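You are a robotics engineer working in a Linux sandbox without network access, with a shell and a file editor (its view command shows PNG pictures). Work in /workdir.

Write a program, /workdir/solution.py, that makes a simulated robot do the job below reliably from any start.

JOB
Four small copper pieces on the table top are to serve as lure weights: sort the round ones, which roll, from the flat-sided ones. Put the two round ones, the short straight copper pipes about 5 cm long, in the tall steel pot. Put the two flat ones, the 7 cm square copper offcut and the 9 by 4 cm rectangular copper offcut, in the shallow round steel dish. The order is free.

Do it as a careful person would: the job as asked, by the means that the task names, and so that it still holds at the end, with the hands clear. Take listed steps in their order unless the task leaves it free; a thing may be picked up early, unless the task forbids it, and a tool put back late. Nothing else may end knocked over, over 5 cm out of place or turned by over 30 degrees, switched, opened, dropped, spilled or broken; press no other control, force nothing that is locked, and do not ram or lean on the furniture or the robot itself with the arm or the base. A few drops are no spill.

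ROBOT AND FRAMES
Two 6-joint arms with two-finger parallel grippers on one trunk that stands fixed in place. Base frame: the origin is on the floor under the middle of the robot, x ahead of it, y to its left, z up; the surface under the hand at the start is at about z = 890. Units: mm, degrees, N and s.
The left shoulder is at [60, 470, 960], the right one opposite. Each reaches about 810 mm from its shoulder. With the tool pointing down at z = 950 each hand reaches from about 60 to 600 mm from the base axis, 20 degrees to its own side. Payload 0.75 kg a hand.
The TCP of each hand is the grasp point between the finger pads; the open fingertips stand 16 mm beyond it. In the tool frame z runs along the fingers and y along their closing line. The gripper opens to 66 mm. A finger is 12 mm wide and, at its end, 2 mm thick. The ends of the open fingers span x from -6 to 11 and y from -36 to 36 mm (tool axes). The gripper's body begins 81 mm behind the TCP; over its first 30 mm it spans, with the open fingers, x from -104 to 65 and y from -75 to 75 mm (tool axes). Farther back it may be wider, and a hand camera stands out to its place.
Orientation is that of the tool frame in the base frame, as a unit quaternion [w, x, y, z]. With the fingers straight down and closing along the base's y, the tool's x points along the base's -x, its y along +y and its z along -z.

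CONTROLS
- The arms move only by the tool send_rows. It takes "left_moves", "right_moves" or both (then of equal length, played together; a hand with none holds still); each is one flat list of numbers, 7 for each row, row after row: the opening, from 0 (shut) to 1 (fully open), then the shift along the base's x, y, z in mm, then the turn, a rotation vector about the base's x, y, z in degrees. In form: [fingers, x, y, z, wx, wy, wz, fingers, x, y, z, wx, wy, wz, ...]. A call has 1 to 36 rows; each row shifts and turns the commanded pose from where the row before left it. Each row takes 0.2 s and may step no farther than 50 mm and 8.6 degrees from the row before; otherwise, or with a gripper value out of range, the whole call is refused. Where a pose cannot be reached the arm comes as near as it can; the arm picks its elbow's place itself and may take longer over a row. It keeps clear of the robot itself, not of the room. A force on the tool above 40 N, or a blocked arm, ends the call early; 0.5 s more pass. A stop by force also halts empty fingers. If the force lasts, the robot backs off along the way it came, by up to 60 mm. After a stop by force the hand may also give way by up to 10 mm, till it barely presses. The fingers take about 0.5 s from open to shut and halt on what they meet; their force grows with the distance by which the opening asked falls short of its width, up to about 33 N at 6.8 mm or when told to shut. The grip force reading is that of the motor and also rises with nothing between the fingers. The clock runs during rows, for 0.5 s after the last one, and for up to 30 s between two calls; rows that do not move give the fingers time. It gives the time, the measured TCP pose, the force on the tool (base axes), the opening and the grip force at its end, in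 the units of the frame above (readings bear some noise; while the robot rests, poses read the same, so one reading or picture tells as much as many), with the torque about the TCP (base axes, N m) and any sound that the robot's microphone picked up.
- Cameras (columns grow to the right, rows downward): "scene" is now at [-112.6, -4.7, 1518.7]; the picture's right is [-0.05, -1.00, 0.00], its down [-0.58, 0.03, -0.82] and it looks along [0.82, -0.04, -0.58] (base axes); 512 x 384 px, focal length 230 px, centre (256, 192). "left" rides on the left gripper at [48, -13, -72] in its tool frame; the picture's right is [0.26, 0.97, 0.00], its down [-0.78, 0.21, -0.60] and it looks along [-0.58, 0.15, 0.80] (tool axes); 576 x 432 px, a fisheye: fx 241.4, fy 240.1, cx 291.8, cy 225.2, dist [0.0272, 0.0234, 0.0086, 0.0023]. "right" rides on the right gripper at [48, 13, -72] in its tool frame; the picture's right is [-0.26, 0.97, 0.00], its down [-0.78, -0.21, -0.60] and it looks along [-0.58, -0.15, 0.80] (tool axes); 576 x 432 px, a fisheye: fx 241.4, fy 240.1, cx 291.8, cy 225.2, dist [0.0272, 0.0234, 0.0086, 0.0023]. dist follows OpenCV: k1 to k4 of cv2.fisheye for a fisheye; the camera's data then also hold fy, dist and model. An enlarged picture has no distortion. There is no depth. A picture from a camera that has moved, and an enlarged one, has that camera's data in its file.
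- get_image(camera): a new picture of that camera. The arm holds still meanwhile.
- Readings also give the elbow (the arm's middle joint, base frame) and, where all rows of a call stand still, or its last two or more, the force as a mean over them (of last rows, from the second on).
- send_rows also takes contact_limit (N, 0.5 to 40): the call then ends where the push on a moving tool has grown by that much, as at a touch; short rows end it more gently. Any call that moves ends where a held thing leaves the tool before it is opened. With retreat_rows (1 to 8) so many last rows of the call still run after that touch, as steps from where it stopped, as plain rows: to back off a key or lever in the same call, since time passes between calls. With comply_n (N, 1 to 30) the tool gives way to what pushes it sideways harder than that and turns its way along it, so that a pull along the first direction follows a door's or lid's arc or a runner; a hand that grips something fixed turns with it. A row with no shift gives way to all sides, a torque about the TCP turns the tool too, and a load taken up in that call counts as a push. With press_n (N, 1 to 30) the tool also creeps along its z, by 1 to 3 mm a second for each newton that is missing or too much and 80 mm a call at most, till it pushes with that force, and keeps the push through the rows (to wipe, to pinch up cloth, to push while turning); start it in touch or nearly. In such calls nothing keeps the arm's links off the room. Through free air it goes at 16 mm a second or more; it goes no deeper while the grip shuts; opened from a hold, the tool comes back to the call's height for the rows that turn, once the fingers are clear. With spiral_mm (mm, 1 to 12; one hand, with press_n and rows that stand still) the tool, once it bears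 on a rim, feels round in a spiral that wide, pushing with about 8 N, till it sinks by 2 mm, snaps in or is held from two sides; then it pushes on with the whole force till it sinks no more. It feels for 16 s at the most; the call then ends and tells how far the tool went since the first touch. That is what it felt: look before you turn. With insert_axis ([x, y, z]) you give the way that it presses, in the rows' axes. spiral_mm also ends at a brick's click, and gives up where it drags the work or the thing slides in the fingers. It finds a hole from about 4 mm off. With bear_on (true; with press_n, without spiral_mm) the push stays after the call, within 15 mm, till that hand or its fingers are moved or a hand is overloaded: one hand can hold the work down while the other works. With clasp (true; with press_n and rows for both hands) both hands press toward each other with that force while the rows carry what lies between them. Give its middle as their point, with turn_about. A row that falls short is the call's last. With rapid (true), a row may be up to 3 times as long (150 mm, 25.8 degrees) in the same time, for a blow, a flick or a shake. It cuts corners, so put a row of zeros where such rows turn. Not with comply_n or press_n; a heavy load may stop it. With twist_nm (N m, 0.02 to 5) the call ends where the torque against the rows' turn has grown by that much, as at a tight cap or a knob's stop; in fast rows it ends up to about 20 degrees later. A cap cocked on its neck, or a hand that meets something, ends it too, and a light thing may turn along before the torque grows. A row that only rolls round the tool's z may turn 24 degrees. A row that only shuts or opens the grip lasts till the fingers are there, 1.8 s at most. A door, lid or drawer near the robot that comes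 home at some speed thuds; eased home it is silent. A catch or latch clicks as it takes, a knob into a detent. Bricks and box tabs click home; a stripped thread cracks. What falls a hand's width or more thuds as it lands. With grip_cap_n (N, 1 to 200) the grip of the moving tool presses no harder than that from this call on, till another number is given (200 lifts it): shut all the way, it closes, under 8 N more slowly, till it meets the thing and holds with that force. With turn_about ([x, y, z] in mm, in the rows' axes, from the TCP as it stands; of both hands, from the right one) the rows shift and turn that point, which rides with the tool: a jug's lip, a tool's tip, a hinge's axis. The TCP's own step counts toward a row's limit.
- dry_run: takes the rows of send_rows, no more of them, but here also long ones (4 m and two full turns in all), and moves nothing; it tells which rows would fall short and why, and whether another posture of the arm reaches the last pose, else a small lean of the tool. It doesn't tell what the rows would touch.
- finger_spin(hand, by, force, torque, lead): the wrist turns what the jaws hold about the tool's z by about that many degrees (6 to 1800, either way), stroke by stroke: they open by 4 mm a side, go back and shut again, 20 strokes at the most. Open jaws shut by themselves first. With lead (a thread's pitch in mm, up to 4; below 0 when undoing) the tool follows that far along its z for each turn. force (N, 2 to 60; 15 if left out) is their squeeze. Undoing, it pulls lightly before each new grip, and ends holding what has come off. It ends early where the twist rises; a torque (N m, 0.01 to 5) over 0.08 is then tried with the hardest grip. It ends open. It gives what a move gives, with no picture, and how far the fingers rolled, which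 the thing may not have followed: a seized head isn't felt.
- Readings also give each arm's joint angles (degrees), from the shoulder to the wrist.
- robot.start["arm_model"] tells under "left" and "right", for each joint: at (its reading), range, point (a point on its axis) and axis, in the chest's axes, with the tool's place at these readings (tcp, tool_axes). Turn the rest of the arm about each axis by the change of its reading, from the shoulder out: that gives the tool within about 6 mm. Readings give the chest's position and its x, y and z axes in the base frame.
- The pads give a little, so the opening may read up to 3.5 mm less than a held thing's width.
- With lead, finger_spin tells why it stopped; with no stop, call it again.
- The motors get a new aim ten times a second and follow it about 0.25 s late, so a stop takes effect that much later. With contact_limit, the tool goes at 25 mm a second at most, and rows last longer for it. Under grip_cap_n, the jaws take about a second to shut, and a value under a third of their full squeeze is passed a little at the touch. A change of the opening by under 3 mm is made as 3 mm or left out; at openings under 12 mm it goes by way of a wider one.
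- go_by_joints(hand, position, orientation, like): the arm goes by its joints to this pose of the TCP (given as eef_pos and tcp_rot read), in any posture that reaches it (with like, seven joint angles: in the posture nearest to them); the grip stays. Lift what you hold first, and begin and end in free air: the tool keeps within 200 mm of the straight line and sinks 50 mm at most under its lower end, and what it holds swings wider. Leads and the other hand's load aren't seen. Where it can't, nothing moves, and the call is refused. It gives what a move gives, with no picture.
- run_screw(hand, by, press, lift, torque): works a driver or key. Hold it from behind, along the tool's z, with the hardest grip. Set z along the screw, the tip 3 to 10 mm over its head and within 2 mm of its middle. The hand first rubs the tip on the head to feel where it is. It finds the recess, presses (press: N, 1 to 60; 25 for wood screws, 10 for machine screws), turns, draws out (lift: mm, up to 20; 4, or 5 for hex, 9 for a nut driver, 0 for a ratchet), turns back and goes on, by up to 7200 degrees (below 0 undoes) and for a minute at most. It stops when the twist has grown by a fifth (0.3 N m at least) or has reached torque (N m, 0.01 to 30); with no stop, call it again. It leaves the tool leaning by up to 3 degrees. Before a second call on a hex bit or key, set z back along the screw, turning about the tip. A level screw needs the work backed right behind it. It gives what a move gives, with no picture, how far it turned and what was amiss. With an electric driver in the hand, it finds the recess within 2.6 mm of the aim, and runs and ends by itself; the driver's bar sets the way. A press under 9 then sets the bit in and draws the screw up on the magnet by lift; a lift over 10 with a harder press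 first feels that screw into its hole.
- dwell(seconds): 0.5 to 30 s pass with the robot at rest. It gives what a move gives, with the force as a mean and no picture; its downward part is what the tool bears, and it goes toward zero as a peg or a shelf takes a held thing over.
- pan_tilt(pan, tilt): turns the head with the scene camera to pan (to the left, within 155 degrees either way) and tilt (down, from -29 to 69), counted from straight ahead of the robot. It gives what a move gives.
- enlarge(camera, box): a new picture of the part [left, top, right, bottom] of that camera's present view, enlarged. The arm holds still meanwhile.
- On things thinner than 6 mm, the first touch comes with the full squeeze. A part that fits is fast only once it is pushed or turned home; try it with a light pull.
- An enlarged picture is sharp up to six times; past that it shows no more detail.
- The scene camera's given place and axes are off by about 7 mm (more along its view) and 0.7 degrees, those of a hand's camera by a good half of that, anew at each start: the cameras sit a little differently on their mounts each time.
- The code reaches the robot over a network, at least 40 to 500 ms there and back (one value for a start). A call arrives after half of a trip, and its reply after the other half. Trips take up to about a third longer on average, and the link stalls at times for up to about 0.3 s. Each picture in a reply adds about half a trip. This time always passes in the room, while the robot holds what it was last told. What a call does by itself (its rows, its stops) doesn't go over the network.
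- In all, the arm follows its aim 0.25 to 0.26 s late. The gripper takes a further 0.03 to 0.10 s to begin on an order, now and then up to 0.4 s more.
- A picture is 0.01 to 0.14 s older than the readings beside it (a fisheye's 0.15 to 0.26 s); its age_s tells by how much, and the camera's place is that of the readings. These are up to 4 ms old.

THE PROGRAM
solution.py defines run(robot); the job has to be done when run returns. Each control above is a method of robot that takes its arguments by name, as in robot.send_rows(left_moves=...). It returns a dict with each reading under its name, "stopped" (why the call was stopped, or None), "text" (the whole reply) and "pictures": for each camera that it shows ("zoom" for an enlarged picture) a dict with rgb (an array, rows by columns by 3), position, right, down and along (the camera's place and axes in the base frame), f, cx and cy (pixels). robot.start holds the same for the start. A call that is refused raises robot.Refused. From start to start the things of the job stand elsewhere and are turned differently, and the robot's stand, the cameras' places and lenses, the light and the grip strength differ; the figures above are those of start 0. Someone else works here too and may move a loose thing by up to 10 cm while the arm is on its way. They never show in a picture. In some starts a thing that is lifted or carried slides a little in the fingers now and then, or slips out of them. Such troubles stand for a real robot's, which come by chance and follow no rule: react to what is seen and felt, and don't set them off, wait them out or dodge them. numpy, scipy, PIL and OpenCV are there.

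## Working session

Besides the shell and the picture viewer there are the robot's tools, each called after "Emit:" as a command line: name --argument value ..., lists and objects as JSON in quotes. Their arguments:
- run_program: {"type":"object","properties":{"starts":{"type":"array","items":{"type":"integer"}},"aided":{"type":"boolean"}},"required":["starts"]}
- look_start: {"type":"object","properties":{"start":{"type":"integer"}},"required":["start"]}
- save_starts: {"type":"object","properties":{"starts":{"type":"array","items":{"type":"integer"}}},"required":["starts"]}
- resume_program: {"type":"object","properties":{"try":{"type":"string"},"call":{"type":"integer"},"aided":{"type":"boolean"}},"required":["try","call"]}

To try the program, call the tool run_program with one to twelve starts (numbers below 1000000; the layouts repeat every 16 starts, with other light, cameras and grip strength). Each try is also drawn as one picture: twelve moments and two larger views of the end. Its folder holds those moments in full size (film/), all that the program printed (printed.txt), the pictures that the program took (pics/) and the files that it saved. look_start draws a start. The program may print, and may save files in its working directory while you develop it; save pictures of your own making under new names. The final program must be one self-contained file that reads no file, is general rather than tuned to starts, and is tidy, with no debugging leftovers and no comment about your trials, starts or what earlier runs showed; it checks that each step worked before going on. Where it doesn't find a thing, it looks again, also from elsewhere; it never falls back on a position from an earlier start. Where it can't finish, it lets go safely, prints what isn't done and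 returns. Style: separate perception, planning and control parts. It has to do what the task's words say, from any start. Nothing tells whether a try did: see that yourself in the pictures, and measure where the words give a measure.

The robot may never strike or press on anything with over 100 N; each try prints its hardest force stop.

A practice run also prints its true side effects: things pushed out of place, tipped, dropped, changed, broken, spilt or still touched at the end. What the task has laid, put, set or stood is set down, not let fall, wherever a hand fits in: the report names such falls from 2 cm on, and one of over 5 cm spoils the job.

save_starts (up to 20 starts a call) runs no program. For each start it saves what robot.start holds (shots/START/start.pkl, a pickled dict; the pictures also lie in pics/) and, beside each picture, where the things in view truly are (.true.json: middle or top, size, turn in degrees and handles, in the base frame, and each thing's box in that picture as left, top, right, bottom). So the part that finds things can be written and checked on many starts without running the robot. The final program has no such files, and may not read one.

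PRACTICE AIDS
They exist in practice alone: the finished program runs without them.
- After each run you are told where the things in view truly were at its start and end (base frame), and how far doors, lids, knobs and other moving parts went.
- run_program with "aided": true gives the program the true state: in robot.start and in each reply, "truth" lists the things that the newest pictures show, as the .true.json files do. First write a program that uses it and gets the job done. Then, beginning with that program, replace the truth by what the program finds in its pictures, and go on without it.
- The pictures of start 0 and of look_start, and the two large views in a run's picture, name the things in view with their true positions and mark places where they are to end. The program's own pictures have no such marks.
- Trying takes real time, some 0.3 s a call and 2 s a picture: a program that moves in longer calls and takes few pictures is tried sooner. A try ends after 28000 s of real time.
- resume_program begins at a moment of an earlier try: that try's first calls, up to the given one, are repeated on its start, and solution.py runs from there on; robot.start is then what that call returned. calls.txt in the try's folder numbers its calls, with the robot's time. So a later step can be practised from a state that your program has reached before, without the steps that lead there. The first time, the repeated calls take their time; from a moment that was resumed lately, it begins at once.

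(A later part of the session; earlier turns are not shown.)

View /workdir/dev/a.png

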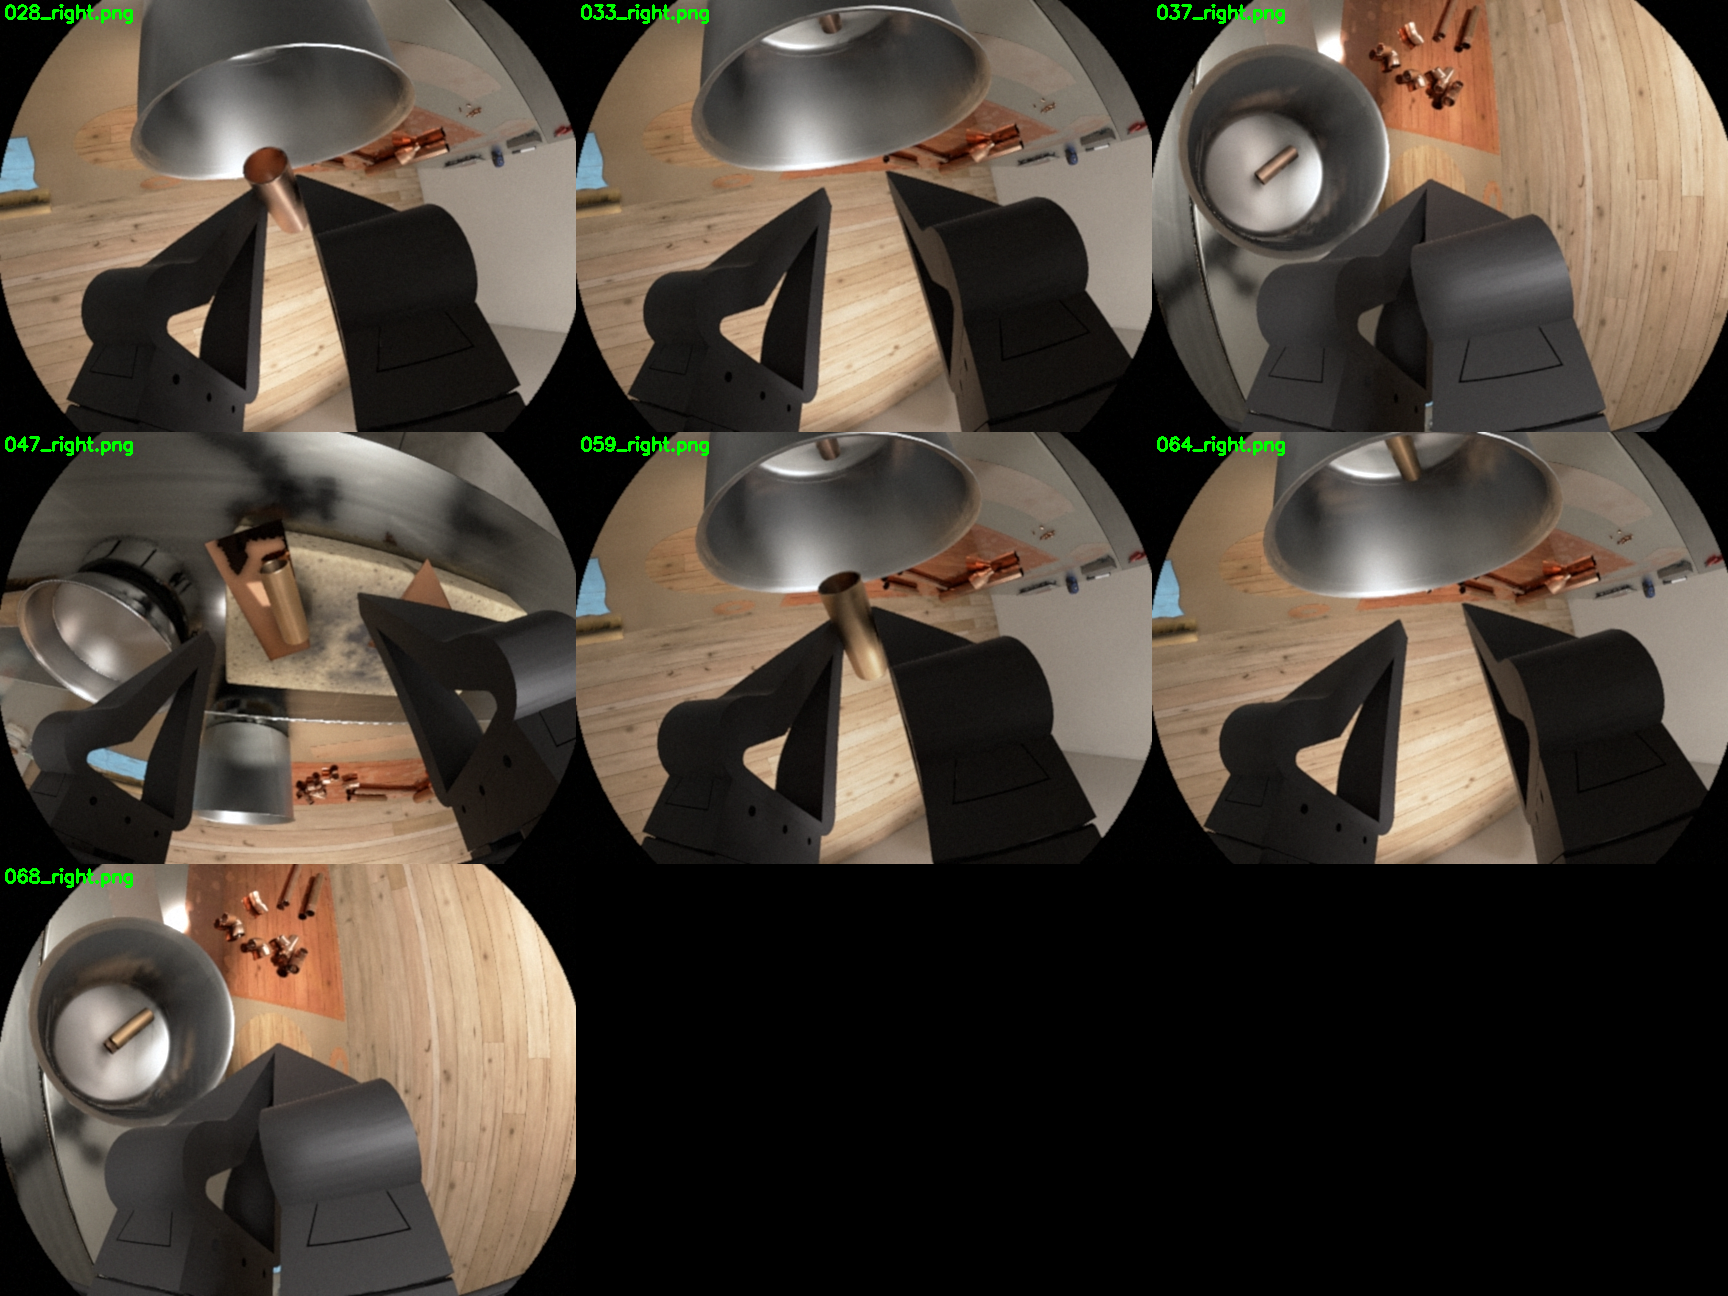

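```bash
cd /workdir && python3 - <<'E'
import cv2,numpy as np
a=cv2.imread('/workdir/runs/026_start1614/pics/037_right.png')[125:205,85:165]
b=cv2.imread('/workdir/runs/026_start1614/pics/068_right.png')[125:205,88:168]
cv2.imwrite('/workdir/dev/a.png',np.hstack([cv2.resize(i,None,fx=7,fy=7,interpolation=cv2.INTER_CUBIC) for i in (a,b)]))
E
```

```text
(no output)
```

View /workdir/dev/a.png

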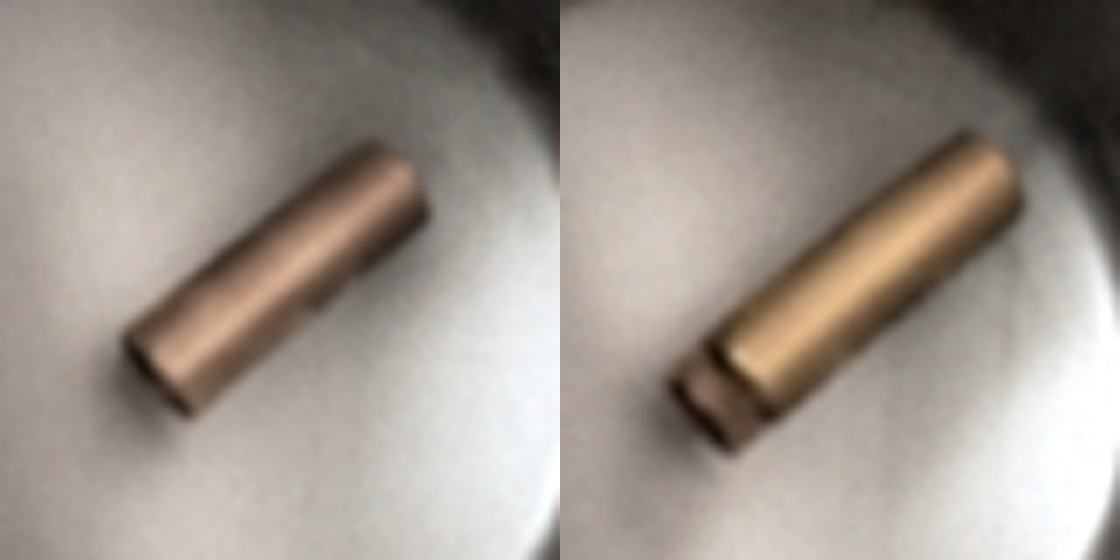

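Emit:
run_program --starts '[48271,91734,137705,250012,333339,412346,505053,618030,707107,812344,900002,987653]' --aided false

```text
start 48271: the program ran to its end; ended at 302 s after 139 calls; force stops 0; side effects: none; picture: runs/027_start48271/film.png
truly, at the start (base frame, mm): short copper pipe middle [258.0, 118.0, 930.0], turned -28.0 degrees; steel quench pot middle [465.0, 123.0, 948.0], turned -99.0 degrees; short copper pipe middle [261.0, -40.0, 930.0], turned 85.0 degrees; copper offcut middle [260.0, -30.0, 922.0], turned 175.0 degrees; dish top [308.0, -180.0, 904.0], turned -90.0 degrees; copper offcut middle [268.0, 115.0, 922.0], turned -28.0 degrees; wooden mallet middle [288.0, -400.0, 920.0], turned -86.0 degrees; firebrick middle [268.0, 40.0, 906.0], turned -90.0 degrees; steel parts dish middle [308.0, -180.0, 911.0], turned -90.0 degrees; curved copper strip middle [564.0, 236.0, 890.0], turned -90.0 degrees; propane torch middle [655.0, -657.0, 1071.0], turned -160.0 degrees
truly, at the end (base frame, mm): short copper pipe middle [464.0, 122.0, 917.0], turned 50.0 degrees; steel quench pot middle [465.0, 123.0, 948.0], turned -99.0 degrees; short copper pipe middle [471.0, 116.0, 902.0], turned -130.0 degrees; copper offcut middle [260.0, -34.0, 922.0], turned 176.0 degrees; dish top [308.0, -180.0, 904.0], turned -90.0 degrees; copper offcut middle [268.0, 116.0, 922.0], turned -28.0 degrees; wooden mallet middle [288.0, -400.0, 920.0], turned -86.0 degrees; steel parts dish middle [308.0, -180.0, 911.0], turned -90.0 degrees; first bend of the curved copper strip middle [553.0, 372.0, 890.0], turned to 0.0 degrees (shut 0.0, open 70.0); second bend of the curved copper strip middle [554.0, 327.0, 890.0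], turned to 0.0 degrees (shut 0.0, open 70.0); third bend of the curved copper strip middle [558.0, 281.0, 890.0], turned to 0.0 degrees (shut 0.0, open 70.0); curved copper strip middle [564.0, 236.0, 890.0], turned -90.0 degrees; firebrick middle [268.0, 41.0, 906.0], turned -90.0 degrees
truly, parts that move: first bend of the curved copper strip turns from 0 (shut) to 70 (open) degrees: 0 at the start, 0 to 0 on the way, 0 at the end; second bend of the curved copper strip turns from 0 (shut) to 70 (open) degrees: 0 at the start, 0 to 0 on the way, 0 at the end; third bend of the curved copper strip turns from 0 (shut) to 70 (open) degrees: 0 at the start, 0 to 0 on the way, 0 at the end; sixth bend of the curved copper strip turns from 0 (shut) to 70 (open) degrees: 0 at the start, 0 to 0 on the way, 0 at the end; fourth bend of the curved copper strip turns from 0 (shut) to 70 (open) degrees: 0 at the start, 0 to 0 on the way, 0 at the end; fifth bend of the curved copper strip turns from 0 (shut) to 70 (open) degrees: 0 at the start, 0 to 0 on the way, 0 at the end
Trouble: the hand does not get to its place
Trouble: the hand does not get to its place
Trouble: the hand does not get to its place
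Trouble: the hand does not get to its place
Trouble: the hand does not get to its place
Not done: a square offcut is not known to be in the dish.
Not done: a rectangular offcut is not known to be in the dish.

start 91734: the program ran to its end; ended at 440 s after 199 calls; force stops 0; side effects: none; picture: runs/027_start91734/film.png
truly, at the start (base frame, mm): short copper pipe middle [300.0, 78.0, 930.0], turned -149.0 degrees; steel quench pot middle [505.0, 8.0, 948.0], turned 153.0 degrees; short copper pipe middle [284.0, -32.0, 930.0], turned -162.0 degrees; copper offcut middle [275.0, -37.0, 922.0], turned -72.0 degrees; dish top [349.0, -180.0, 904.0], turned -90.0 degrees; copper offcut middle [293.0, 71.0, 922.0], turned -149.0 degrees; wooden mallet middle [329.0, -400.0, 920.0], turned -86.0 degrees; first bend of the curved copper strip middle [553.0, 372.0, 890.0], turned to 0.0 degrees (shut 0.0, open 70.0); steel parts dish middle [349.0, -180.0, 911.0], turned -90.0 degrees; second bend of the curved copper strip middle [554.0, 327.0, 890.0], turned to 0.0 degrees (shut 0.0, open 70.0); third bend of the curved copper strip middle [558.0, 281.0, 890.0], turned to 0.0 degrees (shut 0.0, open 70.0); curved copper strip middle [564.0, 236.0, 890.0], turned -90.0 degrees; propane torch middle [655.0, -657.0, 1071.0], turned -160.0 degrees
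truly, at the end (base frame, mm): steel quench pot middle [505.0, 8.0, 948.0], turned 153.0 degrees; copper offcut middle [364.0, -177.0, 904.0], turned -8.0 degrees; dish top [349.0, -180.0, 904.0], turned -90.0 degrees; copper offcut middle [360.0, -179.0, 905.0], turned 124.0 degrees; wooden mallet middle [329.0, -400.0, 920.0], turned -86.0 degrees; steel parts dish middle [349.0, -180.0, 911.0], turned -90.0 degrees; first bend of the curved copper strip middle [553.0, 372.0, 890.0], turned to 0.0 degrees (shut 0.0, open 70.0); second bend of the curved copper strip middle [554.0, 327.0, 890.0], turned to 0.0 degrees (shut 0.0, open 70.0); third bend of the curved copper strip middle [558.0, 281.0, 890.0], turned to 0.0 degrees (shut 0.0, open 70.0); curved copper strip middle [564.0, 236.0, 890.0], turned -90.0 degrees; fourth bend of the curved copper strip middle [574.0, 192.0, 890.0], turned to 0.0 degrees (shut 0.0, open 70.0); firebrick middle [311.0, 37.0, 906.0], turned -90.0 degrees
truly, parts that move: first bend of the curved copper strip turns from 0 (shut) to 70 (open) degrees: 0 at the start, 0 to 0 on the way, 0 at the end; second bend of the curved copper strip turns from 0 (shut) to 70 (open) degrees: 0 at the start, 0 to 0 on the way, 0 at the end; third bend of the curved copper strip turns from 0 (shut) to 70 (open) degrees: 0 at the start, 0 to 0 on the way, 0 at the end; fourth bend of the curved copper strip turns from 0 (shut) to 70 (open) degrees: 0 at the start, 0 to 0 on the way, 0 at the end; fifth bend of the curved copper strip turns from 0 (shut) to 70 (open) degrees: 0 at the start, 0 to 0 on the way, 0 at the end; sixth bend of the curved copper strip turns from 0 (shut) to 70 (open) degrees: 0 at the start, 0 to 0 on the way, 0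 at the end
Trouble: the pipe is not where it was
Done: both pipes are in the pot and both offcuts in the dish.

start 137705: the program ran to its end; ended at 380 s after 155 calls; force stops 0; side effects: none; picture: runs/027_start137705/film.png
truly, at the start (base frame, mm): short copper pipe middle [324.0, 20.0, 930.0], turned 52.0 degrees; steel quench pot middle [556.0, -24.0, 948.0], turned -55.0 degrees; short copper pipe middle [320.0, -70.0, 930.0], turned 127.0 degrees; copper offcut middle [312.0, -63.0, 922.0], turned -143.0 degrees; dish top [380.0, -231.0, 904.0], turned -90.0 degrees; copper offcut middle [328.0, 29.0, 922.0], turned 52.0 degrees; steel parts dish middle [380.0, -231.0, 911.0], turned -90.0 degrees; firebrick middle [340.0, -11.0, 906.0], turned -90.0 degrees; first bend of the curved copper strip middle [553.0, 372.0, 890.0], turned to 0.0 degrees (shut 0.0, open 70.0); second bend of the curved copper strip middle [554.0, 327.0, 890.0], turned to 0.0 degrees (shut 0.0, open 70.0); wooden mallet middle [360.0, -451.0, 920.0], turned -86.0 degrees; third bend of the curved copper strip middle [558.0, 281.0, 890.0], turned to 0.0 degrees (shut 0.0, open 70.0)
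truly, at the end (base frame, mm): steel quench pot middle [556.0, -24.0, 948.0], turned -55.0 degrees; copper offcut middle [391.0, -232.0, 904.0], turned -154.0 degrees; dish top [380.0, -231.0, 904.0], turned -90.0 degrees; copper offcut middle [394.0, -229.0, 905.0], turned 102.0 degrees; wooden mallet middle [360.0, -451.0, 920.0], turned -86.0 degrees; steel parts dish middle [380.0, -231.0, 911.0], turned -90.0 degrees; first bend of the curved copper strip middle [553.0, 372.0, 890.0], turned to 0.0 degrees (shut 0.0, open 70.0); second bend of the curved copper strip middle [554.0, 327.0, 890.0], turned to 0.0 degrees (shut 0.0, open 70.0); third bend of the curved copper strip middle [558.0, 281.0, 890.0], turned to 0.0 degrees (shut 0.0, open 70.0); curved copper strip middle [564.0, 236.0, 890.0], turned -90.0 degrees; fourth bend of the curved copper strip middle [574.0, 192.0, 890.0], turned to 0.0 degrees (shut 0.0, open 70.0); firebrick middle [340.0, -11.0, 906.0], turned -90.0 degrees
truly, parts that move: first bend of the curved copper strip turns from 0 (shut) to 70 (open) degrees: 0 at the start, 0 to 0 on the way, 0 at the end; second bend of the curved copper strip turns from 0 (shut) to 70 (open) degrees: 0 at the start, 0 to 0 on the way, 0 at the end; third bend of the curved copper strip turns from 0 (shut) to 70 (open) degrees: 0 at the start, 0 to 0 on the way, 0 at the end; fourth bend of the curved copper strip turns from 0 (shut) to 70 (open) degrees: 0 at the start, 0 to 0 on the way, 0 at the end; fifth bend of the curved copper strip turns from 0 (shut) to 70 (open) degrees: 0 at the start, 0 to 0 on the way, 0 at the end; sixth bend of the curved copper strip turns from 0 (shut) to 70 (open) degrees: 0 at the start, 0 to 0 on the way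, 0 at the end
Done: both pipes are in the pot and both offcuts in the dish.

start 250012: the program ran to its end; ended at 692 s after 319 calls; force stops 0; side effects: none; picture: runs/027_start250012/film.png
truly, at the start (base frame, mm): short copper pipe middle [323.0, 174.0, 930.0], turned -72.0 degrees; steel quench pot middle [587.0, -11.0, 948.0], turned 50.0 degrees; short copper pipe middle [331.0, 57.0, 930.0], turned 65.0 degrees; copper offcut middle [333.0, 67.0, 922.0], turned 155.0 degrees; dish top [380.0, -132.0, 904.0], turned -90.0 degrees; copper offcut middle [328.0, 165.0, 922.0], turned -72.0 degrees; wooden mallet middle [360.0, -352.0, 920.0], turned -86.0 degrees; firebrick middle [340.0, 88.0, 906.0], turned -90.0 degrees; propane torch middle [655.0, -557.0, 1071.0], turned -160.0 degrees; torch gas valve middle [679.0, -625.0, 1181.0], turned to 0.0 degrees (shut 0.0, open 180.0); steel parts dish middle [380.0, -132.0, 911.0], turned -90.0 degrees
truly, at the end (base frame, mm): steel quench pot middle [587.0, -11.0, 948.0], turned 50.0 degrees; copper offcut middle [387.0, -128.0, 904.0], turned -178.0 degrees; dish top [380.0, -132.0, 904.0], turned -90.0 degrees; copper offcut middle [391.0, -118.0, 905.0], turned -43.0 degrees; wooden mallet middle [360.0, -352.0, 920.0], turned -86.0 degrees; second bend of the curved copper strip middle [554.0, 427.0, 890.0], turned to 0.0 degrees (shut 0.0, open 70.0); third bend of the curved copper strip middle [558.0, 381.0, 890.0], turned to 0.0 degrees (shut 0.0, open 70.0); first bend of the curved copper strip middle [553.0, 472.0, 890.0], turned to 0.0 degrees (shut 0.0, open 70.0); steel parts dish middle [380.0, -132.0, 911.0], turned -90.0 degrees; curved copper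 strip middle [564.0, 336.0, 890.0], turned -90.0 degrees; fourth bend of the curved copper strip middle [574.0, 292.0, 890.0], turned to 0.0 degrees (shut 0.0, open 70.0); firebrick middle [340.0, 86.0, 906.0], turned -90.0 degrees; fifth bend of the curved copper strip middle [586.0, 248.0, 890.0], turned to 0.0 degrees (shut 0.0, open 70.0); propane torch middle [655.0, -557.0, 1071.0], turned -160.0 degrees; sixth bend of the curved copper strip middle [600.0, 205.0, 890.0], turned to 0.0 degrees (shut 0.0, open 70.0)
truly, parts that move: torch gas valve turns from 0 (shut) to 180 (open) degrees: 0 at the start, 0 to 0 on the way, 0 at the end; second bend of the curved copper strip turns from 0 (shut) to 70 (open) degrees: 0 at the start, 0 to 0 on the way, 0 at the end; third bend of the curved copper strip turns from 0 (shut) to 70 (open) degrees: 0 at the start, 0 to 0 on the way, 0 at the end; first bend of the curved copper strip turns from 0 (shut) to 70 (open) degrees: 0 at the start, 0 to 0 on the way, 0 at the end; fourth bend of the curved copper strip turns from 0 (shut) to 70 (open) degrees: 0 at the start, 0 to 0 on the way, 0 at the end; fifth bend of the curved copper strip turns from 0 (shut) to 70 (open) degrees: 0 at the start, 0 to 0 on the way, 0 at the end; sixth bend of the curved copper strip turns from 0 (shut) to 70 (open) degrees: 0 at the start, 0 to 0 on the way, 0 at the end; twelfth bend of the large copper sheet turns from 0 (shut) to 45 (open) degrees: -0 at the start, -0 to -0 on the way, -0 at the end
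Trouble: no piece that is left can be found and reached
Trouble: no piece that is left can be found and reached
Trouble: no piece that is left can be found and reached
Trouble: no piece that is left can be found and reached
Trouble: no piece that is left can be found and reached
Not done: a pipe is not known to be in the pot.

start 333339: the program ran to its end; ended at 295 s after 145 calls; force stops 0; side effects: none; picture: runs/027_start333339/film.png
truly, at the start (base frame, mm): short copper pipe middle [378.0, 112.0, 930.0], turned 135.0 degrees; steel quench pot middle [630.0, 130.0, 948.0], turned 92.0 degrees; short copper pipe middle [360.0, 58.0, 930.0], turned -90.0 degrees; copper offcut middle [362.0, 48.0, 922.0], turned 0.0 degrees; dish top [430.0, -102.0, 904.0], turned -90.0 degrees; copper offcut middle [369.0, 118.0, 922.0], turned 135.0 degrees; wooden mallet middle [410.0, -322.0, 920.0], turned -86.0 degrees; firebrick middle [390.0, 118.0, 906.0], turned -90.0 degrees; steel parts dish middle [430.0, -102.0, 911.0], turned -90.0 degrees; propane torch middle [705.0, -507.0, 1071.0], turned -160.0 degrees; torch gas valve middle [729.0, -575.0, 1181.0], turned to 0.0 degrees (shut 0.0, open 180.0)
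truly, at the end (base frame, mm): steel quench pot middle [630.0, 130.0, 948.0], turned 92.0 degrees; copper offcut middle [445.0, -98.0, 904.0], turned 21.0 degrees; dish top [430.0, -102.0, 904.0], turned -90.0 degrees; copper offcut middle [441.0, -104.0, 905.0], turned 122.0 degrees; wooden mallet middle [410.0, -322.0, 920.0], turned -86.0 degrees; firebrick middle [390.0, 118.0, 906.0], turned -90.0 degrees; third bend of the curved copper strip middle [608.0, 431.0, 890.0], turned to 0.0 degrees (shut 0.0, open 70.0); second bend of the curved copper strip middle [604.0, 477.0, 890.0], turned to 0.0 degrees (shut 0.0, open 70.0); curved copper strip middle [614.0, 386.0, 890.0], turned -90.0 degrees; first bend of the curved copper strip middle [603.0, 522.0, 890.0], turned to 0.0 degrees (shut 0.0, open 70.0); fourth bend of the curved copper strip middle [624.0, 342.0, 890.0], turned to 0.0 degrees (shut 0.0, open 70.0); steel parts dish middle [430.0, -102.0, 911.0], turned -90.0 degrees; fifth bend of the curved copper strip middle [636.0, 298.0, 890.0], turned to 0.0 degrees (shut 0.0, open 70.0); sixth bend of the curved copper strip middle [650.0, 255.0, 890.0], turned to 0.0 degrees (shut 0.0, open 70.0)
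truly, parts that move: torch gas valve turns from 0 (shut) to 180 (open) degrees: 0 at the start, 0 to 0 on the way, 0 at the end; third bend of the curved copper strip turns from 0 (shut) to 70 (open) degrees: 0 at the start, 0 to 0 on the way, 0 at the end; second bend of the curved copper strip turns from 0 (shut) to 70 (open) degrees: 0 at the start, 0 to 0 on the way, 0 at the end; first bend of the curved copper strip turns from 0 (shut) to 70 (open) degrees: 0 at the start, 0 to 0 on the way, 0 at the end; fourth bend of the curved copper strip turns from 0 (shut) to 70 (open) degrees: 0 at the start, 0 to 0 on the way, 0 at the end; fifth bend of the curved copper strip turns from 0 (shut) to 70 (open) degrees: 0 at the start, 0 to 0 on the way, 0 at the end; sixth bend of the curved copper strip turns from 0 (shut) to 70 (open) degrees: 0 at the start, 0 to 0 on the way, 0 at the end; twelfth bend of the large copper sheet turns from 0 (shut) to 45 (open) degrees: -0 at the start, -0 to -0 on the way, -0 at the end
Done: both pipes are in the pot and both offcuts in the dish.

start 412346: the program ran to its end; ended at 382 s after 164 calls; force stops 0; side effects: none; picture: runs/027_start412346/film.png
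truly, at the start (base frame, mm): short copper pipe middle [377.0, 147.0, 930.0], turned -159.0 degrees; steel quench pot middle [678.0, 140.0, 948.0], turned -178.0 degrees; short copper pipe middle [388.0, 86.0, 930.0], turned -69.0 degrees; copper offcut middle [394.0, 77.0, 922.0], turned 21.0 degrees; dish top [430.0, -61.0, 904.0], turned -90.0 degrees; copper offcut middle [368.0, 142.0, 922.0], turned -159.0 degrees; wooden mallet middle [410.0, -281.0, 920.0], turned -86.0 degrees; firebrick middle [390.0, 159.0, 906.0], turned -90.0 degrees; steel parts dish middle [430.0, -61.0, 911.0], turned -90.0 degrees; propane torch middle [705.0, -507.0, 1071.0], turned -160.0 degrees; torch gas valve middle [729.0, -575.0, 1181.0], turned to 0.0 degrees (shut 0.0, open 180.0)
truly, at the end (base frame, mm): steel quench pot middle [678.0, 140.0, 948.0], turned -178.0 degrees; copper offcut middle [443.0, -60.0, 904.0], turned 7.0 degrees; dish top [430.0, -61.0, 904.0], turned -90.0 degrees; copper offcut middle [441.0, -62.0, 905.0], turned 111.0 degrees; wooden mallet middle [410.0, -281.0, 920.0], turned -86.0 degrees; firebrick middle [390.0, 157.0, 906.0], turned -90.0 degrees; third bend of the curved copper strip middle [608.0, 431.0, 890.0], turned to 0.0 degrees (shut 0.0, open 70.0); curved copper strip middle [614.0, 386.0, 890.0], turned -90.0 degrees; second bend of the curved copper strip middle [604.0, 477.0, 890.0], turned to 0.0 degrees (shut 0.0, open 70.0); fourth bend of the curved copper strip middle [624.0, 342.0, 890.0], turned to 0.0 degrees (shut 0.0, open 70.0); first bend of the curved copper strip middle [603.0, 522.0, 890.0], turned to 0.0 degrees (shut 0.0, open 70.0); red igniter button middle [703.0, -502.0, 1233.0], slid to -0.0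 (shut 0.0, open 4.0); fifth bend of the curved copper strip middle [636.0, 298.0, 890.0], turned to 0.0 degrees (shut 0.0, open 70.0); steel parts dish middle [430.0, -61.0, 911.0], turned -90.0 degrees
truly, parts that move: torch gas valve turns from 0 (shut) to 180 (open) degrees: 0 at the start, 0 to 0 on the way, 0 at the end; third bend of the curved copper strip turns from 0 (shut) to 70 (open) degrees: 0 at the start, 0 to 0 on the way, 0 at the end; second bend of the curved copper strip turns from 0 (shut) to 70 (open) degrees: 0 at the start, 0 to 0 on the way, 0 at the end; first bend of the curved copper strip turns from 0 (shut) to 70 (open) degrees: 0 at the start, 0 to 0 on the way, 0 at the end; fourth bend of the curved copper strip turns from 0 (shut) to 70 (open) degrees: 0 at the start, 0 to 0 on the way, 0 at the end; fifth bend of the curved copper strip turns from 0 (shut) to 70 (open) degrees: 0 at the start, 0 to 0 on the way, 0 at the end; sixth bend of the curved copper strip turns from 0 (shut) to 70 (open) degrees: 0 at the start, 0 to 0 on the way, 0 at the end; twelfth bend of the large copper sheet turns from 0 (shut) to 45 (open) degrees: -0 at the start, -0 to -0 on the way, -0 at the end
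Done: both pipes are in the pot and both offcuts in the dish.

start 505053: the program ran to its end; ended at 293 s after 147 calls; force stops 0; side effects: none; picture: runs/027_start505053/film.png
truly, at the start (base frame, mm): short copper pipe middle [413.0, 87.0, 930.0], turned -41.0 degrees; steel quench pot middle [594.0, 13.0, 948.0], turned 179.0 degrees; short copper pipe middle [433.0, -17.0, 930.0], turned 119.0 degrees; copper offcut middle [426.0, -9.0, 922.0], turned -151.0 degrees; dish top [480.0, -145.0, 904.0], turned -90.0 degrees; copper offcut middle [422.0, 83.0, 922.0], turned -41.0 degrees; wooden mallet middle [460.0, -365.0, 920.0], turned -86.0 degrees
truly, at the end (base frame, mm): steel quench pot middle [594.0, 13.0, 948.0], turned 179.0 degrees; copper offcut middle [490.0, -143.0, 905.0], turned -156.0 degrees; dish top [480.0, -145.0, 904.0], turned -90.0 degrees; copper offcut middle [492.0, -143.0, 904.0], turned -13.0 degrees; wooden mallet middle [460.0, -365.0, 920.0], turned -86.0 degrees; steel parts dish middle [480.0, -145.0, 911.0], turned -90.0 degrees; firebrick middle [440.0, 75.0, 906.0], turned -90.0 degrees; first bend of the curved copper strip middle [653.0, 372.0, 890.0], turned to 0.0 degrees (shut 0.0, open 70.0); second bend of the curved copper strip middle [654.0, 327.0, 890.0], turned to 0.0 degrees (shut 0.0, open 70.0)
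truly, parts that move: first bend of the curved copper strip turns from 0 (shut) to 70 (open) degrees: 0 at the start, 0 to 0 on the way, 0 at the end; second bend of the curved copper strip turns from 0 (shut) to 70 (open) degrees: 0 at the start, 0 to 0 on the way, 0 at the end; third bend of the curved copper strip turns from 0 (shut) to 70 (open) degrees: 0 at the start, 0 to 0 on the way, 0 at the end; fifth bend of the curved copper strip turns from 0 (shut) to 70 (open) degrees: 0 at the start, 0 to 0 on the way, 0 at the end; sixth bend of the curved copper strip turns from 0 (shut) to 70 (open) degrees: 0 at the start, 0 to 0 on the way, 0 at the end; fourth bend of the curved copper strip turns from 0 (shut) to 70 (open) degrees: 0 at the start, 0 to 0 on the way, 0 at the end
Done: both pipes are in the pot and both offcuts in the dish.

start 618030: the program ran to its end; ended at 327 s after 163 calls; force stops 0; side effects: none; picture: runs/027_start618030/film.png
truly, at the start (base frame, mm): short copper pipe middle [351.0, 92.0, 930.0], turned -9.0 degrees; steel quench pot middle [623.0, -25.0, 948.0], turned 73.0 degrees; short copper pipe middle [362.0, -8.0, 930.0], turned -65.0 degrees; copper offcut middle [368.0, -16.0, 922.0], turned 25.0 degrees; dish top [430.0, -148.0, 904.0], turned -90.0 degrees; copper offcut middle [361.0, 93.0, 922.0], turned -9.0 degrees; steel parts dish middle [430.0, -148.0, 911.0], turned -90.0 degrees; firebrick middle [390.0, 72.0, 906.0], turned -90.0 degrees; first bend of the curved copper strip middle [603.0, 372.0, 890.0], turned to 0.0 degrees (shut 0.0, open 70.0); second bend of the curved copper strip middle [604.0, 327.0, 890.0], turned to 0.0 degrees (shut 0.0, open 70.0)
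truly, at the end (base frame, mm): steel quench pot middle [623.0, -25.0, 948.0], turned 73.0 degrees; copper offcut middle [442.0, -146.0, 905.0], turned 18.0 degrees; dish top [430.0, -148.0, 904.0], turned -90.0 degrees; copper offcut middle [445.0, -145.0, 904.0], turned 7.0 degrees; wooden mallet middle [410.0, -368.0, 920.0], turned -86.0 degrees; steel parts dish middle [430.0, -148.0, 911.0], turned -90.0 degrees; first bend of the curved copper strip middle [603.0, 372.0, 890.0], turned to 0.0 degrees (shut 0.0, open 70.0); second bend of the curved copper strip middle [604.0, 327.0, 890.0], turned to 0.0 degrees (shut 0.0, open 70.0); firebrick middle [390.0, 72.0, 906.0], turned -90.0 degrees; third bend of the curved copper strip middle [608.0, 281.0, 890.0], turned to 0.0 degrees (shut 0.0, open 70.0); curved copper strip middle [614.0, 235.0, 890.0], turned -90.0 degrees
truly, parts that move: first bend of the curved copper strip turns from 0 (shut) to 70 (open) degrees: 0 at the start, 0 to 0 on the way, 0 at the end; second bend of the curved copper strip turns from 0 (shut) to 70 (open) degrees: 0 at the start, 0 to 0 on the way, 0 at the end; third bend of the curved copper strip turns from 0 (shut) to 70 (open) degrees: 0 at the start, 0 to 0 on the way, 0 at the end; fifth bend of the curved copper strip turns from 0 (shut) to 70 (open) degrees: 0 at the start, 0 to 0 on the way, 0 at the end; sixth bend of the curved copper strip turns from 0 (shut) to 70 (open) degrees: 0 at the start, 0 to 0 on the way, 0 at the end; fourth bend of the curved copper strip turns from 0 (shut) to 70 (open) degrees: 0 at the start, 0 to 0 on the way, 0 at the end; twelfth bend of the large copper sheet turns from 0 (shut) to 45 (open) degrees: -0 at the start, -0 to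 -0 on the way, -0 at the end
Done: both pipes are in the pot and both offcuts in the dish.

start 707107: the program ran to its end; ended at 265 s after 139 calls; force stops 0; side effects: none; picture: runs/027_start707107/film.png
truly, at the start (base frame, mm): short copper pipe middle [302.0, 73.0, 930.0], turned -19.0 degrees; steel quench pot middle [538.0, -54.0, 948.0], turned 23.0 degrees; short copper pipe middle [341.0, -90.0, 930.0], turned 114.0 degrees; copper offcut middle [335.0, -82.0, 922.0], turned -156.0 degrees; dish top [380.0, -232.0, 904.0], turned -90.0 degrees; copper offcut middle [312.0, 72.0, 922.0], turned -19.0 degrees; firebrick middle [340.0, -12.0, 906.0], turned -90.0 degrees; steel parts dish middle [380.0, -232.0, 911.0], turned -90.0 degrees; first bend of the curved copper strip middle [553.0, 372.0, 890.0], turned to 0.0 degrees (shut 0.0, open 70.0); second bend of the curved copper strip middle [554.0, 327.0, 890.0], turned to 0.0 degrees (shut 0.0, open 70.0); third bend of the curved copper strip middle [558.0, 281.0, 890.0], turned to 0.0 degrees (shut 0.0, open 70.0)
truly, at the end (base frame, mm): steel quench pot middle [538.0, -54.0, 948.0], turned 23.0 degrees; copper offcut middle [388.0, -231.0, 905.0], turned -166.0 degrees; dish top [380.0, -232.0, 904.0], turned -90.0 degrees; copper offcut middle [392.0, -228.0, 904.0], turned -2.0 degrees; wooden mallet middle [360.0, -452.0, 920.0], turned -86.0 degrees; steel parts dish middle [380.0, -232.0, 911.0], turned -90.0 degrees; first bend of the curved copper strip middle [553.0, 372.0, 890.0], turned to 0.0 degrees (shut 0.0, open 70.0); second bend of the curved copper strip middle [554.0, 327.0, 890.0], turned to 0.0 degrees (shut 0.0, open 70.0);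 third bend of the curved copper strip middle [558.0, 281.0, 890.0], turned to 0.0 degrees (shut 0.0, open 70.0); curved copper strip middle [564.0, 235.0, 890.0], turned -90.0 degrees; fourth bend of the curved copper strip middle [574.0, 192.0, 890.0], turned to 0.0 degrees (shut 0.0, open 70.0); red igniter button middle [653.0, -652.0, 1233.0], slid to -0.0 (shut 0.0, open 4.0); fifth bend of the curved copper strip middle [586.0, 148.0, 890.0], turned to 0.0 degrees (shut 0.0, open 70.0)
truly, parts that move: first bend of the curved copper strip turns from 0 (shut) to 70 (open) degrees: 0 at the start, 0 to 0 on the way, 0 at the end; second bend of the curved copper strip turns from 0 (shut) to 70 (open) degrees: 0 at the start, 0 to 0 on the way, 0 at the end; third bend of the curved copper strip turns from 0 (shut) to 70 (open) degrees: 0 at the start, 0 to 0 on the way, 0 at the end; fourth bend of the curved copper strip turns from 0 (shut) to 70 (open) degrees: 0 at the start, 0 to 0 on the way, 0 at the end; fifth bend of the curved copper strip turns from 0 (shut) to 70 (open) degrees: 0 at the start, 0 to 0 on the way, 0 at the end; sixth bend of the curved copper strip turns from 0 (shut) to 70 (open) degrees: 0 at the start, 0 to 0 on the way, 0 at the end; red igniter button slides from 0 (shut) to 4 (open) mm: -0 at the start, -0 to -0 on the way, -0 at the end
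Done: both pipes are in the pot and both offcuts in the dish.

start 812344: the program ran to its end; ended at 426 s after 210 calls; force stops 0; side effects: none; picture: runs/027_start812344/film.png
truly, at the start (base frame, mm): short copper pipe middle [281.0, 71.0, 930.0], turned -120.0 degrees; steel quench pot middle [456.0, 68.0, 948.0], turned -11.0 degrees; short copper pipe middle [311.0, -47.0, 930.0], turned 145.0 degrees; copper offcut middle [302.0, -43.0, 922.0], turned -125.0 degrees; dish top [343.0, -180.0, 904.0], turned -90.0 degrees; copper offcut middle [278.0, 61.0, 922.0], turned -120.0 degrees; steel parts dish middle [343.0, -180.0, 911.0], turned -90.0 degrees; firebrick middle [303.0, 40.0, 906.0], turned -90.0 degrees; first bend of the curved copper strip middle [553.0, 372.0, 890.0], turned to 0.0 degrees (shut 0.0, open 70.0); second bend of the curved copper strip middle [554.0, 327.0, 890.0], turned to 0.0 degrees (shut 0.0, open 70.0); wooden mallet middle [323.0, -400.0, 920.0], turned -86.0 degrees; third bend of the curved copper strip middle [558.0, 281.0, 890.0], turned to 0.0 degrees (shut 0.0, open 70.0)
truly, at the end (base frame, mm): steel quench pot middle [456.0, 68.0, 948.0], turned -11.0 degrees; short copper pipe middle [459.0, 62.0, 917.0], turned -136.0 degrees; copper offcut middle [353.0, -180.0, 904.0], turned -139.0 degrees; dish top [343.0, -180.0, 904.0], turned -90.0 degrees; copper offcut middle [353.0, -175.0, 905.0], turned 1.0 degrees; wooden mallet middle [323.0, -400.0, 920.0], turned -86.0 degrees; steel parts dish middle [343.0, -180.0, 911.0], turned -90.0 degrees; first bend of the curved copper strip middle [553.0, 372.0, 890.0], turned to 0.0 degrees (shut 0.0, open 70.0); second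 bend of the curved copper strip middle [554.0, 327.0, 890.0], turned to 0.0 degrees (shut 0.0, open 70.0); third bend of the curved copper strip middle [558.0, 281.0, 890.0], turned to 0.0 degrees (shut 0.0, open 70.0); curved copper strip middle [564.0, 235.0, 890.0], turned -90.0 degrees; fourth bend of the curved copper strip middle [574.0, 192.0, 890.0], turned to 0.0 degrees (shut 0.0, open 70.0); firebrick middle [303.0, 40.0, 906.0], turned -90.0 degrees; red igniter button middle [653.0, -652.0, 1233.0], slid to -0.0 (shut 0.0, open 4.0)
truly, parts that move: first bend of the curved copper strip turns from 0 (shut) to 70 (open) degrees: 0 at the start, 0 to 0 on the way, 0 at the end; second bend of the curved copper strip turns from 0 (shut) to 70 (open) degrees: 0 at the start, 0 to 0 on the way, 0 at the end; third bend of the curved copper strip turns from 0 (shut) to 70 (open) degrees: 0 at the start, 0 to 0 on the way, 0 at the end; fourth bend of the curved copper strip turns from 0 (shut) to 70 (open) degrees: 0 at the start, 0 to 0 on the way, 0 at the end; fifth bend of the curved copper strip turns from 0 (shut) to 70 (open) degrees: 0 at the start, 0 to 0 on the way, 0 at the end; sixth bend of the curved copper strip turns from 0 (shut) to 70 (open) degrees: 0 at the start, 0 to 0 on the way, 0 at the end; red igniter button slides from 0 (shut) to 4 (open) mm: -0 at the start, -0 to -0 on the way, -0 at the end
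Done: both pipes are in the pot and both offcuts in the dish.

start 900002: the program ran to its end; ended at 352 s after 162 calls; force stops 0; side effects: none; picture: runs/027_start900002/film.png
truly, at the start (base frame, mm): short copper pipe middle [340.0, 100.0, 930.0], turned -78.0 degrees; steel quench pot middle [539.0, 112.0, 948.0], turned -14.0 degrees; short copper pipe middle [341.0, 7.0, 930.0], turned -103.0 degrees; copper offcut middle [341.0, -3.0, 922.0], turned -13.0 degrees; dish top [398.0, -130.0, 904.0], turned -90.0 degrees; copper offcut middle [344.0, 91.0, 922.0], turned -78.0 degrees; wooden mallet middle [378.0, -350.0, 920.0], turned -86.0 degrees; firebrick middle [358.0, 90.0, 906.0], turned -90.0 degrees; steel parts dish middle [398.0, -130.0, 911.0], turned -90.0 degrees
truly, at the end (base frame, mm): steel quench pot middle [539.0, 112.0, 948.0], turned -14.0 degrees; copper offcut middle [410.0, -123.0, 905.0], turned 8.0 degrees; dish top [398.0, -127.0, 904.0], turned -94.0 degrees; copper offcut middle [409.0, -119.0, 904.0], turned -12.0 degrees; wooden mallet middle [378.0, -350.0, 920.0], turned -86.0 degrees; steel parts dish middle [398.0, -127.0, 911.0], turned -94.0 degrees; firebrick middle [358.0, 90.0, 906.0], turned -90.0 degrees; first bend of the curved copper strip middle [603.0, 422.0, 890.0], turned to 0.0 degrees (shut 0.0, open 70.0); second bend of the curved copper strip middle [604.0, 377.0, 890.0], turned to 0.0 degrees (shut 0.0, open 70.0); third bend of the curved copper strip middle [608.0, 331.0, 890.0], turned to 0.0 degrees (shut 0.0, open 70.0); curved copper strip middle [614.0, 286.0, 890.0], turned -90.0 degrees; fourth bend of the curved copper strip middle [624.0, 242.0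, 890.0], turned to 0.0 degrees (shut 0.0, open 70.0)
truly, parts that move: first bend of the curved copper strip turns from 0 (shut) to 70 (open) degrees: 0 at the start, 0 to 0 on the way, 0 at the end; second bend of the curved copper strip turns from 0 (shut) to 70 (open) degrees: 0 at the start, 0 to 0 on the way, 0 at the end; third bend of the curved copper strip turns from 0 (shut) to 70 (open) degrees: 0 at the start, 0 to 0 on the way, 0 at the end; fourth bend of the curved copper strip turns from 0 (shut) to 70 (open) degrees: 0 at the start, 0 to 0 on the way, 0 at the end; fifth bend of the curved copper strip turns from 0 (shut) to 70 (open) degrees: 0 at the start, 0 to 0 on the way, 0 at the end; sixth bend of the curved copper strip turns from 0 (shut) to 70 (open) degrees: 0 at the start, 0 to 0 on the way, 0 at the end
Trouble: the rectangular offcut is not where it was
Done: both pipes are in the pot and both offcuts in the dish.

start 987653: the program ran to its end; ended at 328 s after 161 calls; force stops 0; side effects: none; picture: runs/027_start987653/film.png
truly, at the start (base frame, mm): short copper pipe middle [340.0, 95.0, 930.0], turned -121.0 degrees; steel quench pot middle [514.0, 76.0, 948.0], turned -87.0 degrees; short copper pipe middle [327.0, -8.0, 930.0], turned -76.0 degrees; copper offcut middle [332.0, -17.0, 922.0], turned 14.0 degrees; dish top [366.0, -180.0, 904.0], turned -90.0 degrees; copper offcut middle [337.0, 85.0, 922.0], turned -121.0 degrees; wooden mallet middle [346.0, -400.0, 920.0], turned -86.0 degrees; steel parts dish middle [366.0, -180.0, 911.0], turned -90.0 degrees; first bend of the curved copper strip middle [603.0, 372.0, 890.0], turned to 0.0 degrees (shut 0.0, open 70.0); second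 bend of the curved copper strip middle [604.0, 327.0, 890.0], turned to 0.0 degrees (shut 0.0, open 70.0); third bend of the curved copper strip middle [608.0, 281.0, 890.0], turned to 0.0 degrees (shut 0.0, open 70.0)
truly, at the end (base frame, mm): steel quench pot middle [514.0, 76.0, 948.0], turned -87.0 degrees; copper offcut middle [379.0, -170.0, 904.0], turned 42.0 degrees; dish top [367.0, -179.0, 904.0], turned -90.0 degrees; copper offcut middle [379.0, -174.0, 905.0], turned -4.0 degrees; wooden mallet middle [346.0, -400.0, 920.0], turned -86.0 degrees; steel parts dish middle [367.0, -179.0, 911.0], turned -90.0 degrees; first bend of the curved copper strip middle [603.0, 372.0, 890.0], turned to 0.0 degrees (shut 0.0, open 70.0); second bend of the curved copper strip middle [604.0, 327.0, 890.0], turned to 0.0 degrees (shut 0.0, open 70.0); third bend of the curved copper strip middle [608.0, 281.0, 890.0], turned to 0.0 degrees (shut 0.0, open 70.0); curved copper strip middle [614.0, 236.0, 890.0], turned -90.0 degrees; firebrick middle [344.0, 42.0, 906.0], turned -90.0 degrees; fourth bend of the curved copper strip middle [624.0, 192.0, 890.0], turned to 0.0 degrees (shut 0.0, open 70.0)
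truly, parts that move: first bend of the curved copper strip turns from 0 (shut) to 70 (open) degrees: 0 at the start, 0 to 0 on the way, 0 at the end; second bend of the curved copper strip turns from 0 (shut) to 70 (open) degrees: 0 at the start, 0 to 0 on the way, 0 at the end; third bend of the curved copper strip turns from 0 (shut) to 70 (open) degrees: 0 at the start, 0 to 0 on the way, 0 at the end; fourth bend of the curved copper strip turns from 0 (shut) to 70 (open) degrees: 0 at the start, 0 to 0 on the way, 0 at the end; fifth bend of the curved copper strip turns from 0 (shut) to 70 (open) degrees: 0 at the start, 0 to 0 on the way, 0 at the end; twelfth bend of the large copper sheet turns from 0 (shut) to 45 (open) degrees: -0 at the start, -0 to -0 on the way, -0 at the end; sixth bend of the curved copper strip turns from 0 (shut) to 70 (open) degrees: 0 at the start, 0 to 0 on the way, 0 at the end
Done: both pipes are in the pot and both offcuts in the dish.
```

```bash
cd /workdir && python3 dev/ver.py 027; python3 dev/build.py; cat dev/st.py
```

```text
import sys,glob,re,numpy as np
np.set_printoptions(precision=0,suppress=True,linewidth=200)
num=lambda s:np.array([float(v) for v in re.findall(r'-?\d+\.?\d*',s)])
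pairs=[]; lens=[]; miss=[]
for pat in sys.argv[1:]:
  for d in sorted(glob.glob('/workdir/runs/%s*'%pat)):
    L=open(d+'/log.txt').read().split('\n'); seq=[]
    for l in L:
        if 'settle' in l: v=num(l); seq.append(v)
        else:
            if 'reach miss' in l: miss.append(num(l)[1]); lens.append(len(seq))
            for a,b in zip(seq,seq[1:]): pairs.append((a,b))
            if len(seq)>=4: print(d[-5:],int(seq[0][0]),' '.join(str(s[4:7]) for s in seq),l[3:45])
            seq=[]
print('tries',np.bincount(lens),'miss',np.percentile(miss,[50,90,97,100])*10)
for j in range(6):
    a=np.array([(p[4+j],q[4+j]) for p,q in pairs]); m=np.abs(a[:,0])>9; r=a[m,1]*np.sign(a[m,0])
    print(j,m.sum(),'asked',np.abs(a[m,0]).mean().round(),'left (neg=overshoot) pct',np.percentile(r,[5,25,50,75,95]),'unasked moved',np.percentile(np.abs(a[~m,1]-a[~m,0]),[50,75,95]))
T=[(a,b,c) for (a,b),(b2,c) in zip(pairs,pairs[1:]) if b is b2]
for j in range(6):
    for rev in (0,1):
        r=[(c[4+j]*np.sign(b[4+j]),b[10+j]) for a,b,c in T if abs(b[4+j])>9 and abs(a[4+j])>9 and (np.sign(a[4+j])!=np.sign(b[4+j]))==rev]
        if r: r=np.array(r); print(j,'rev' if rev else 'same',len(r),'left',np.percentile(r[:,0],[10,25,50,75,90]),'fr',r[:,1].mean().round())
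```

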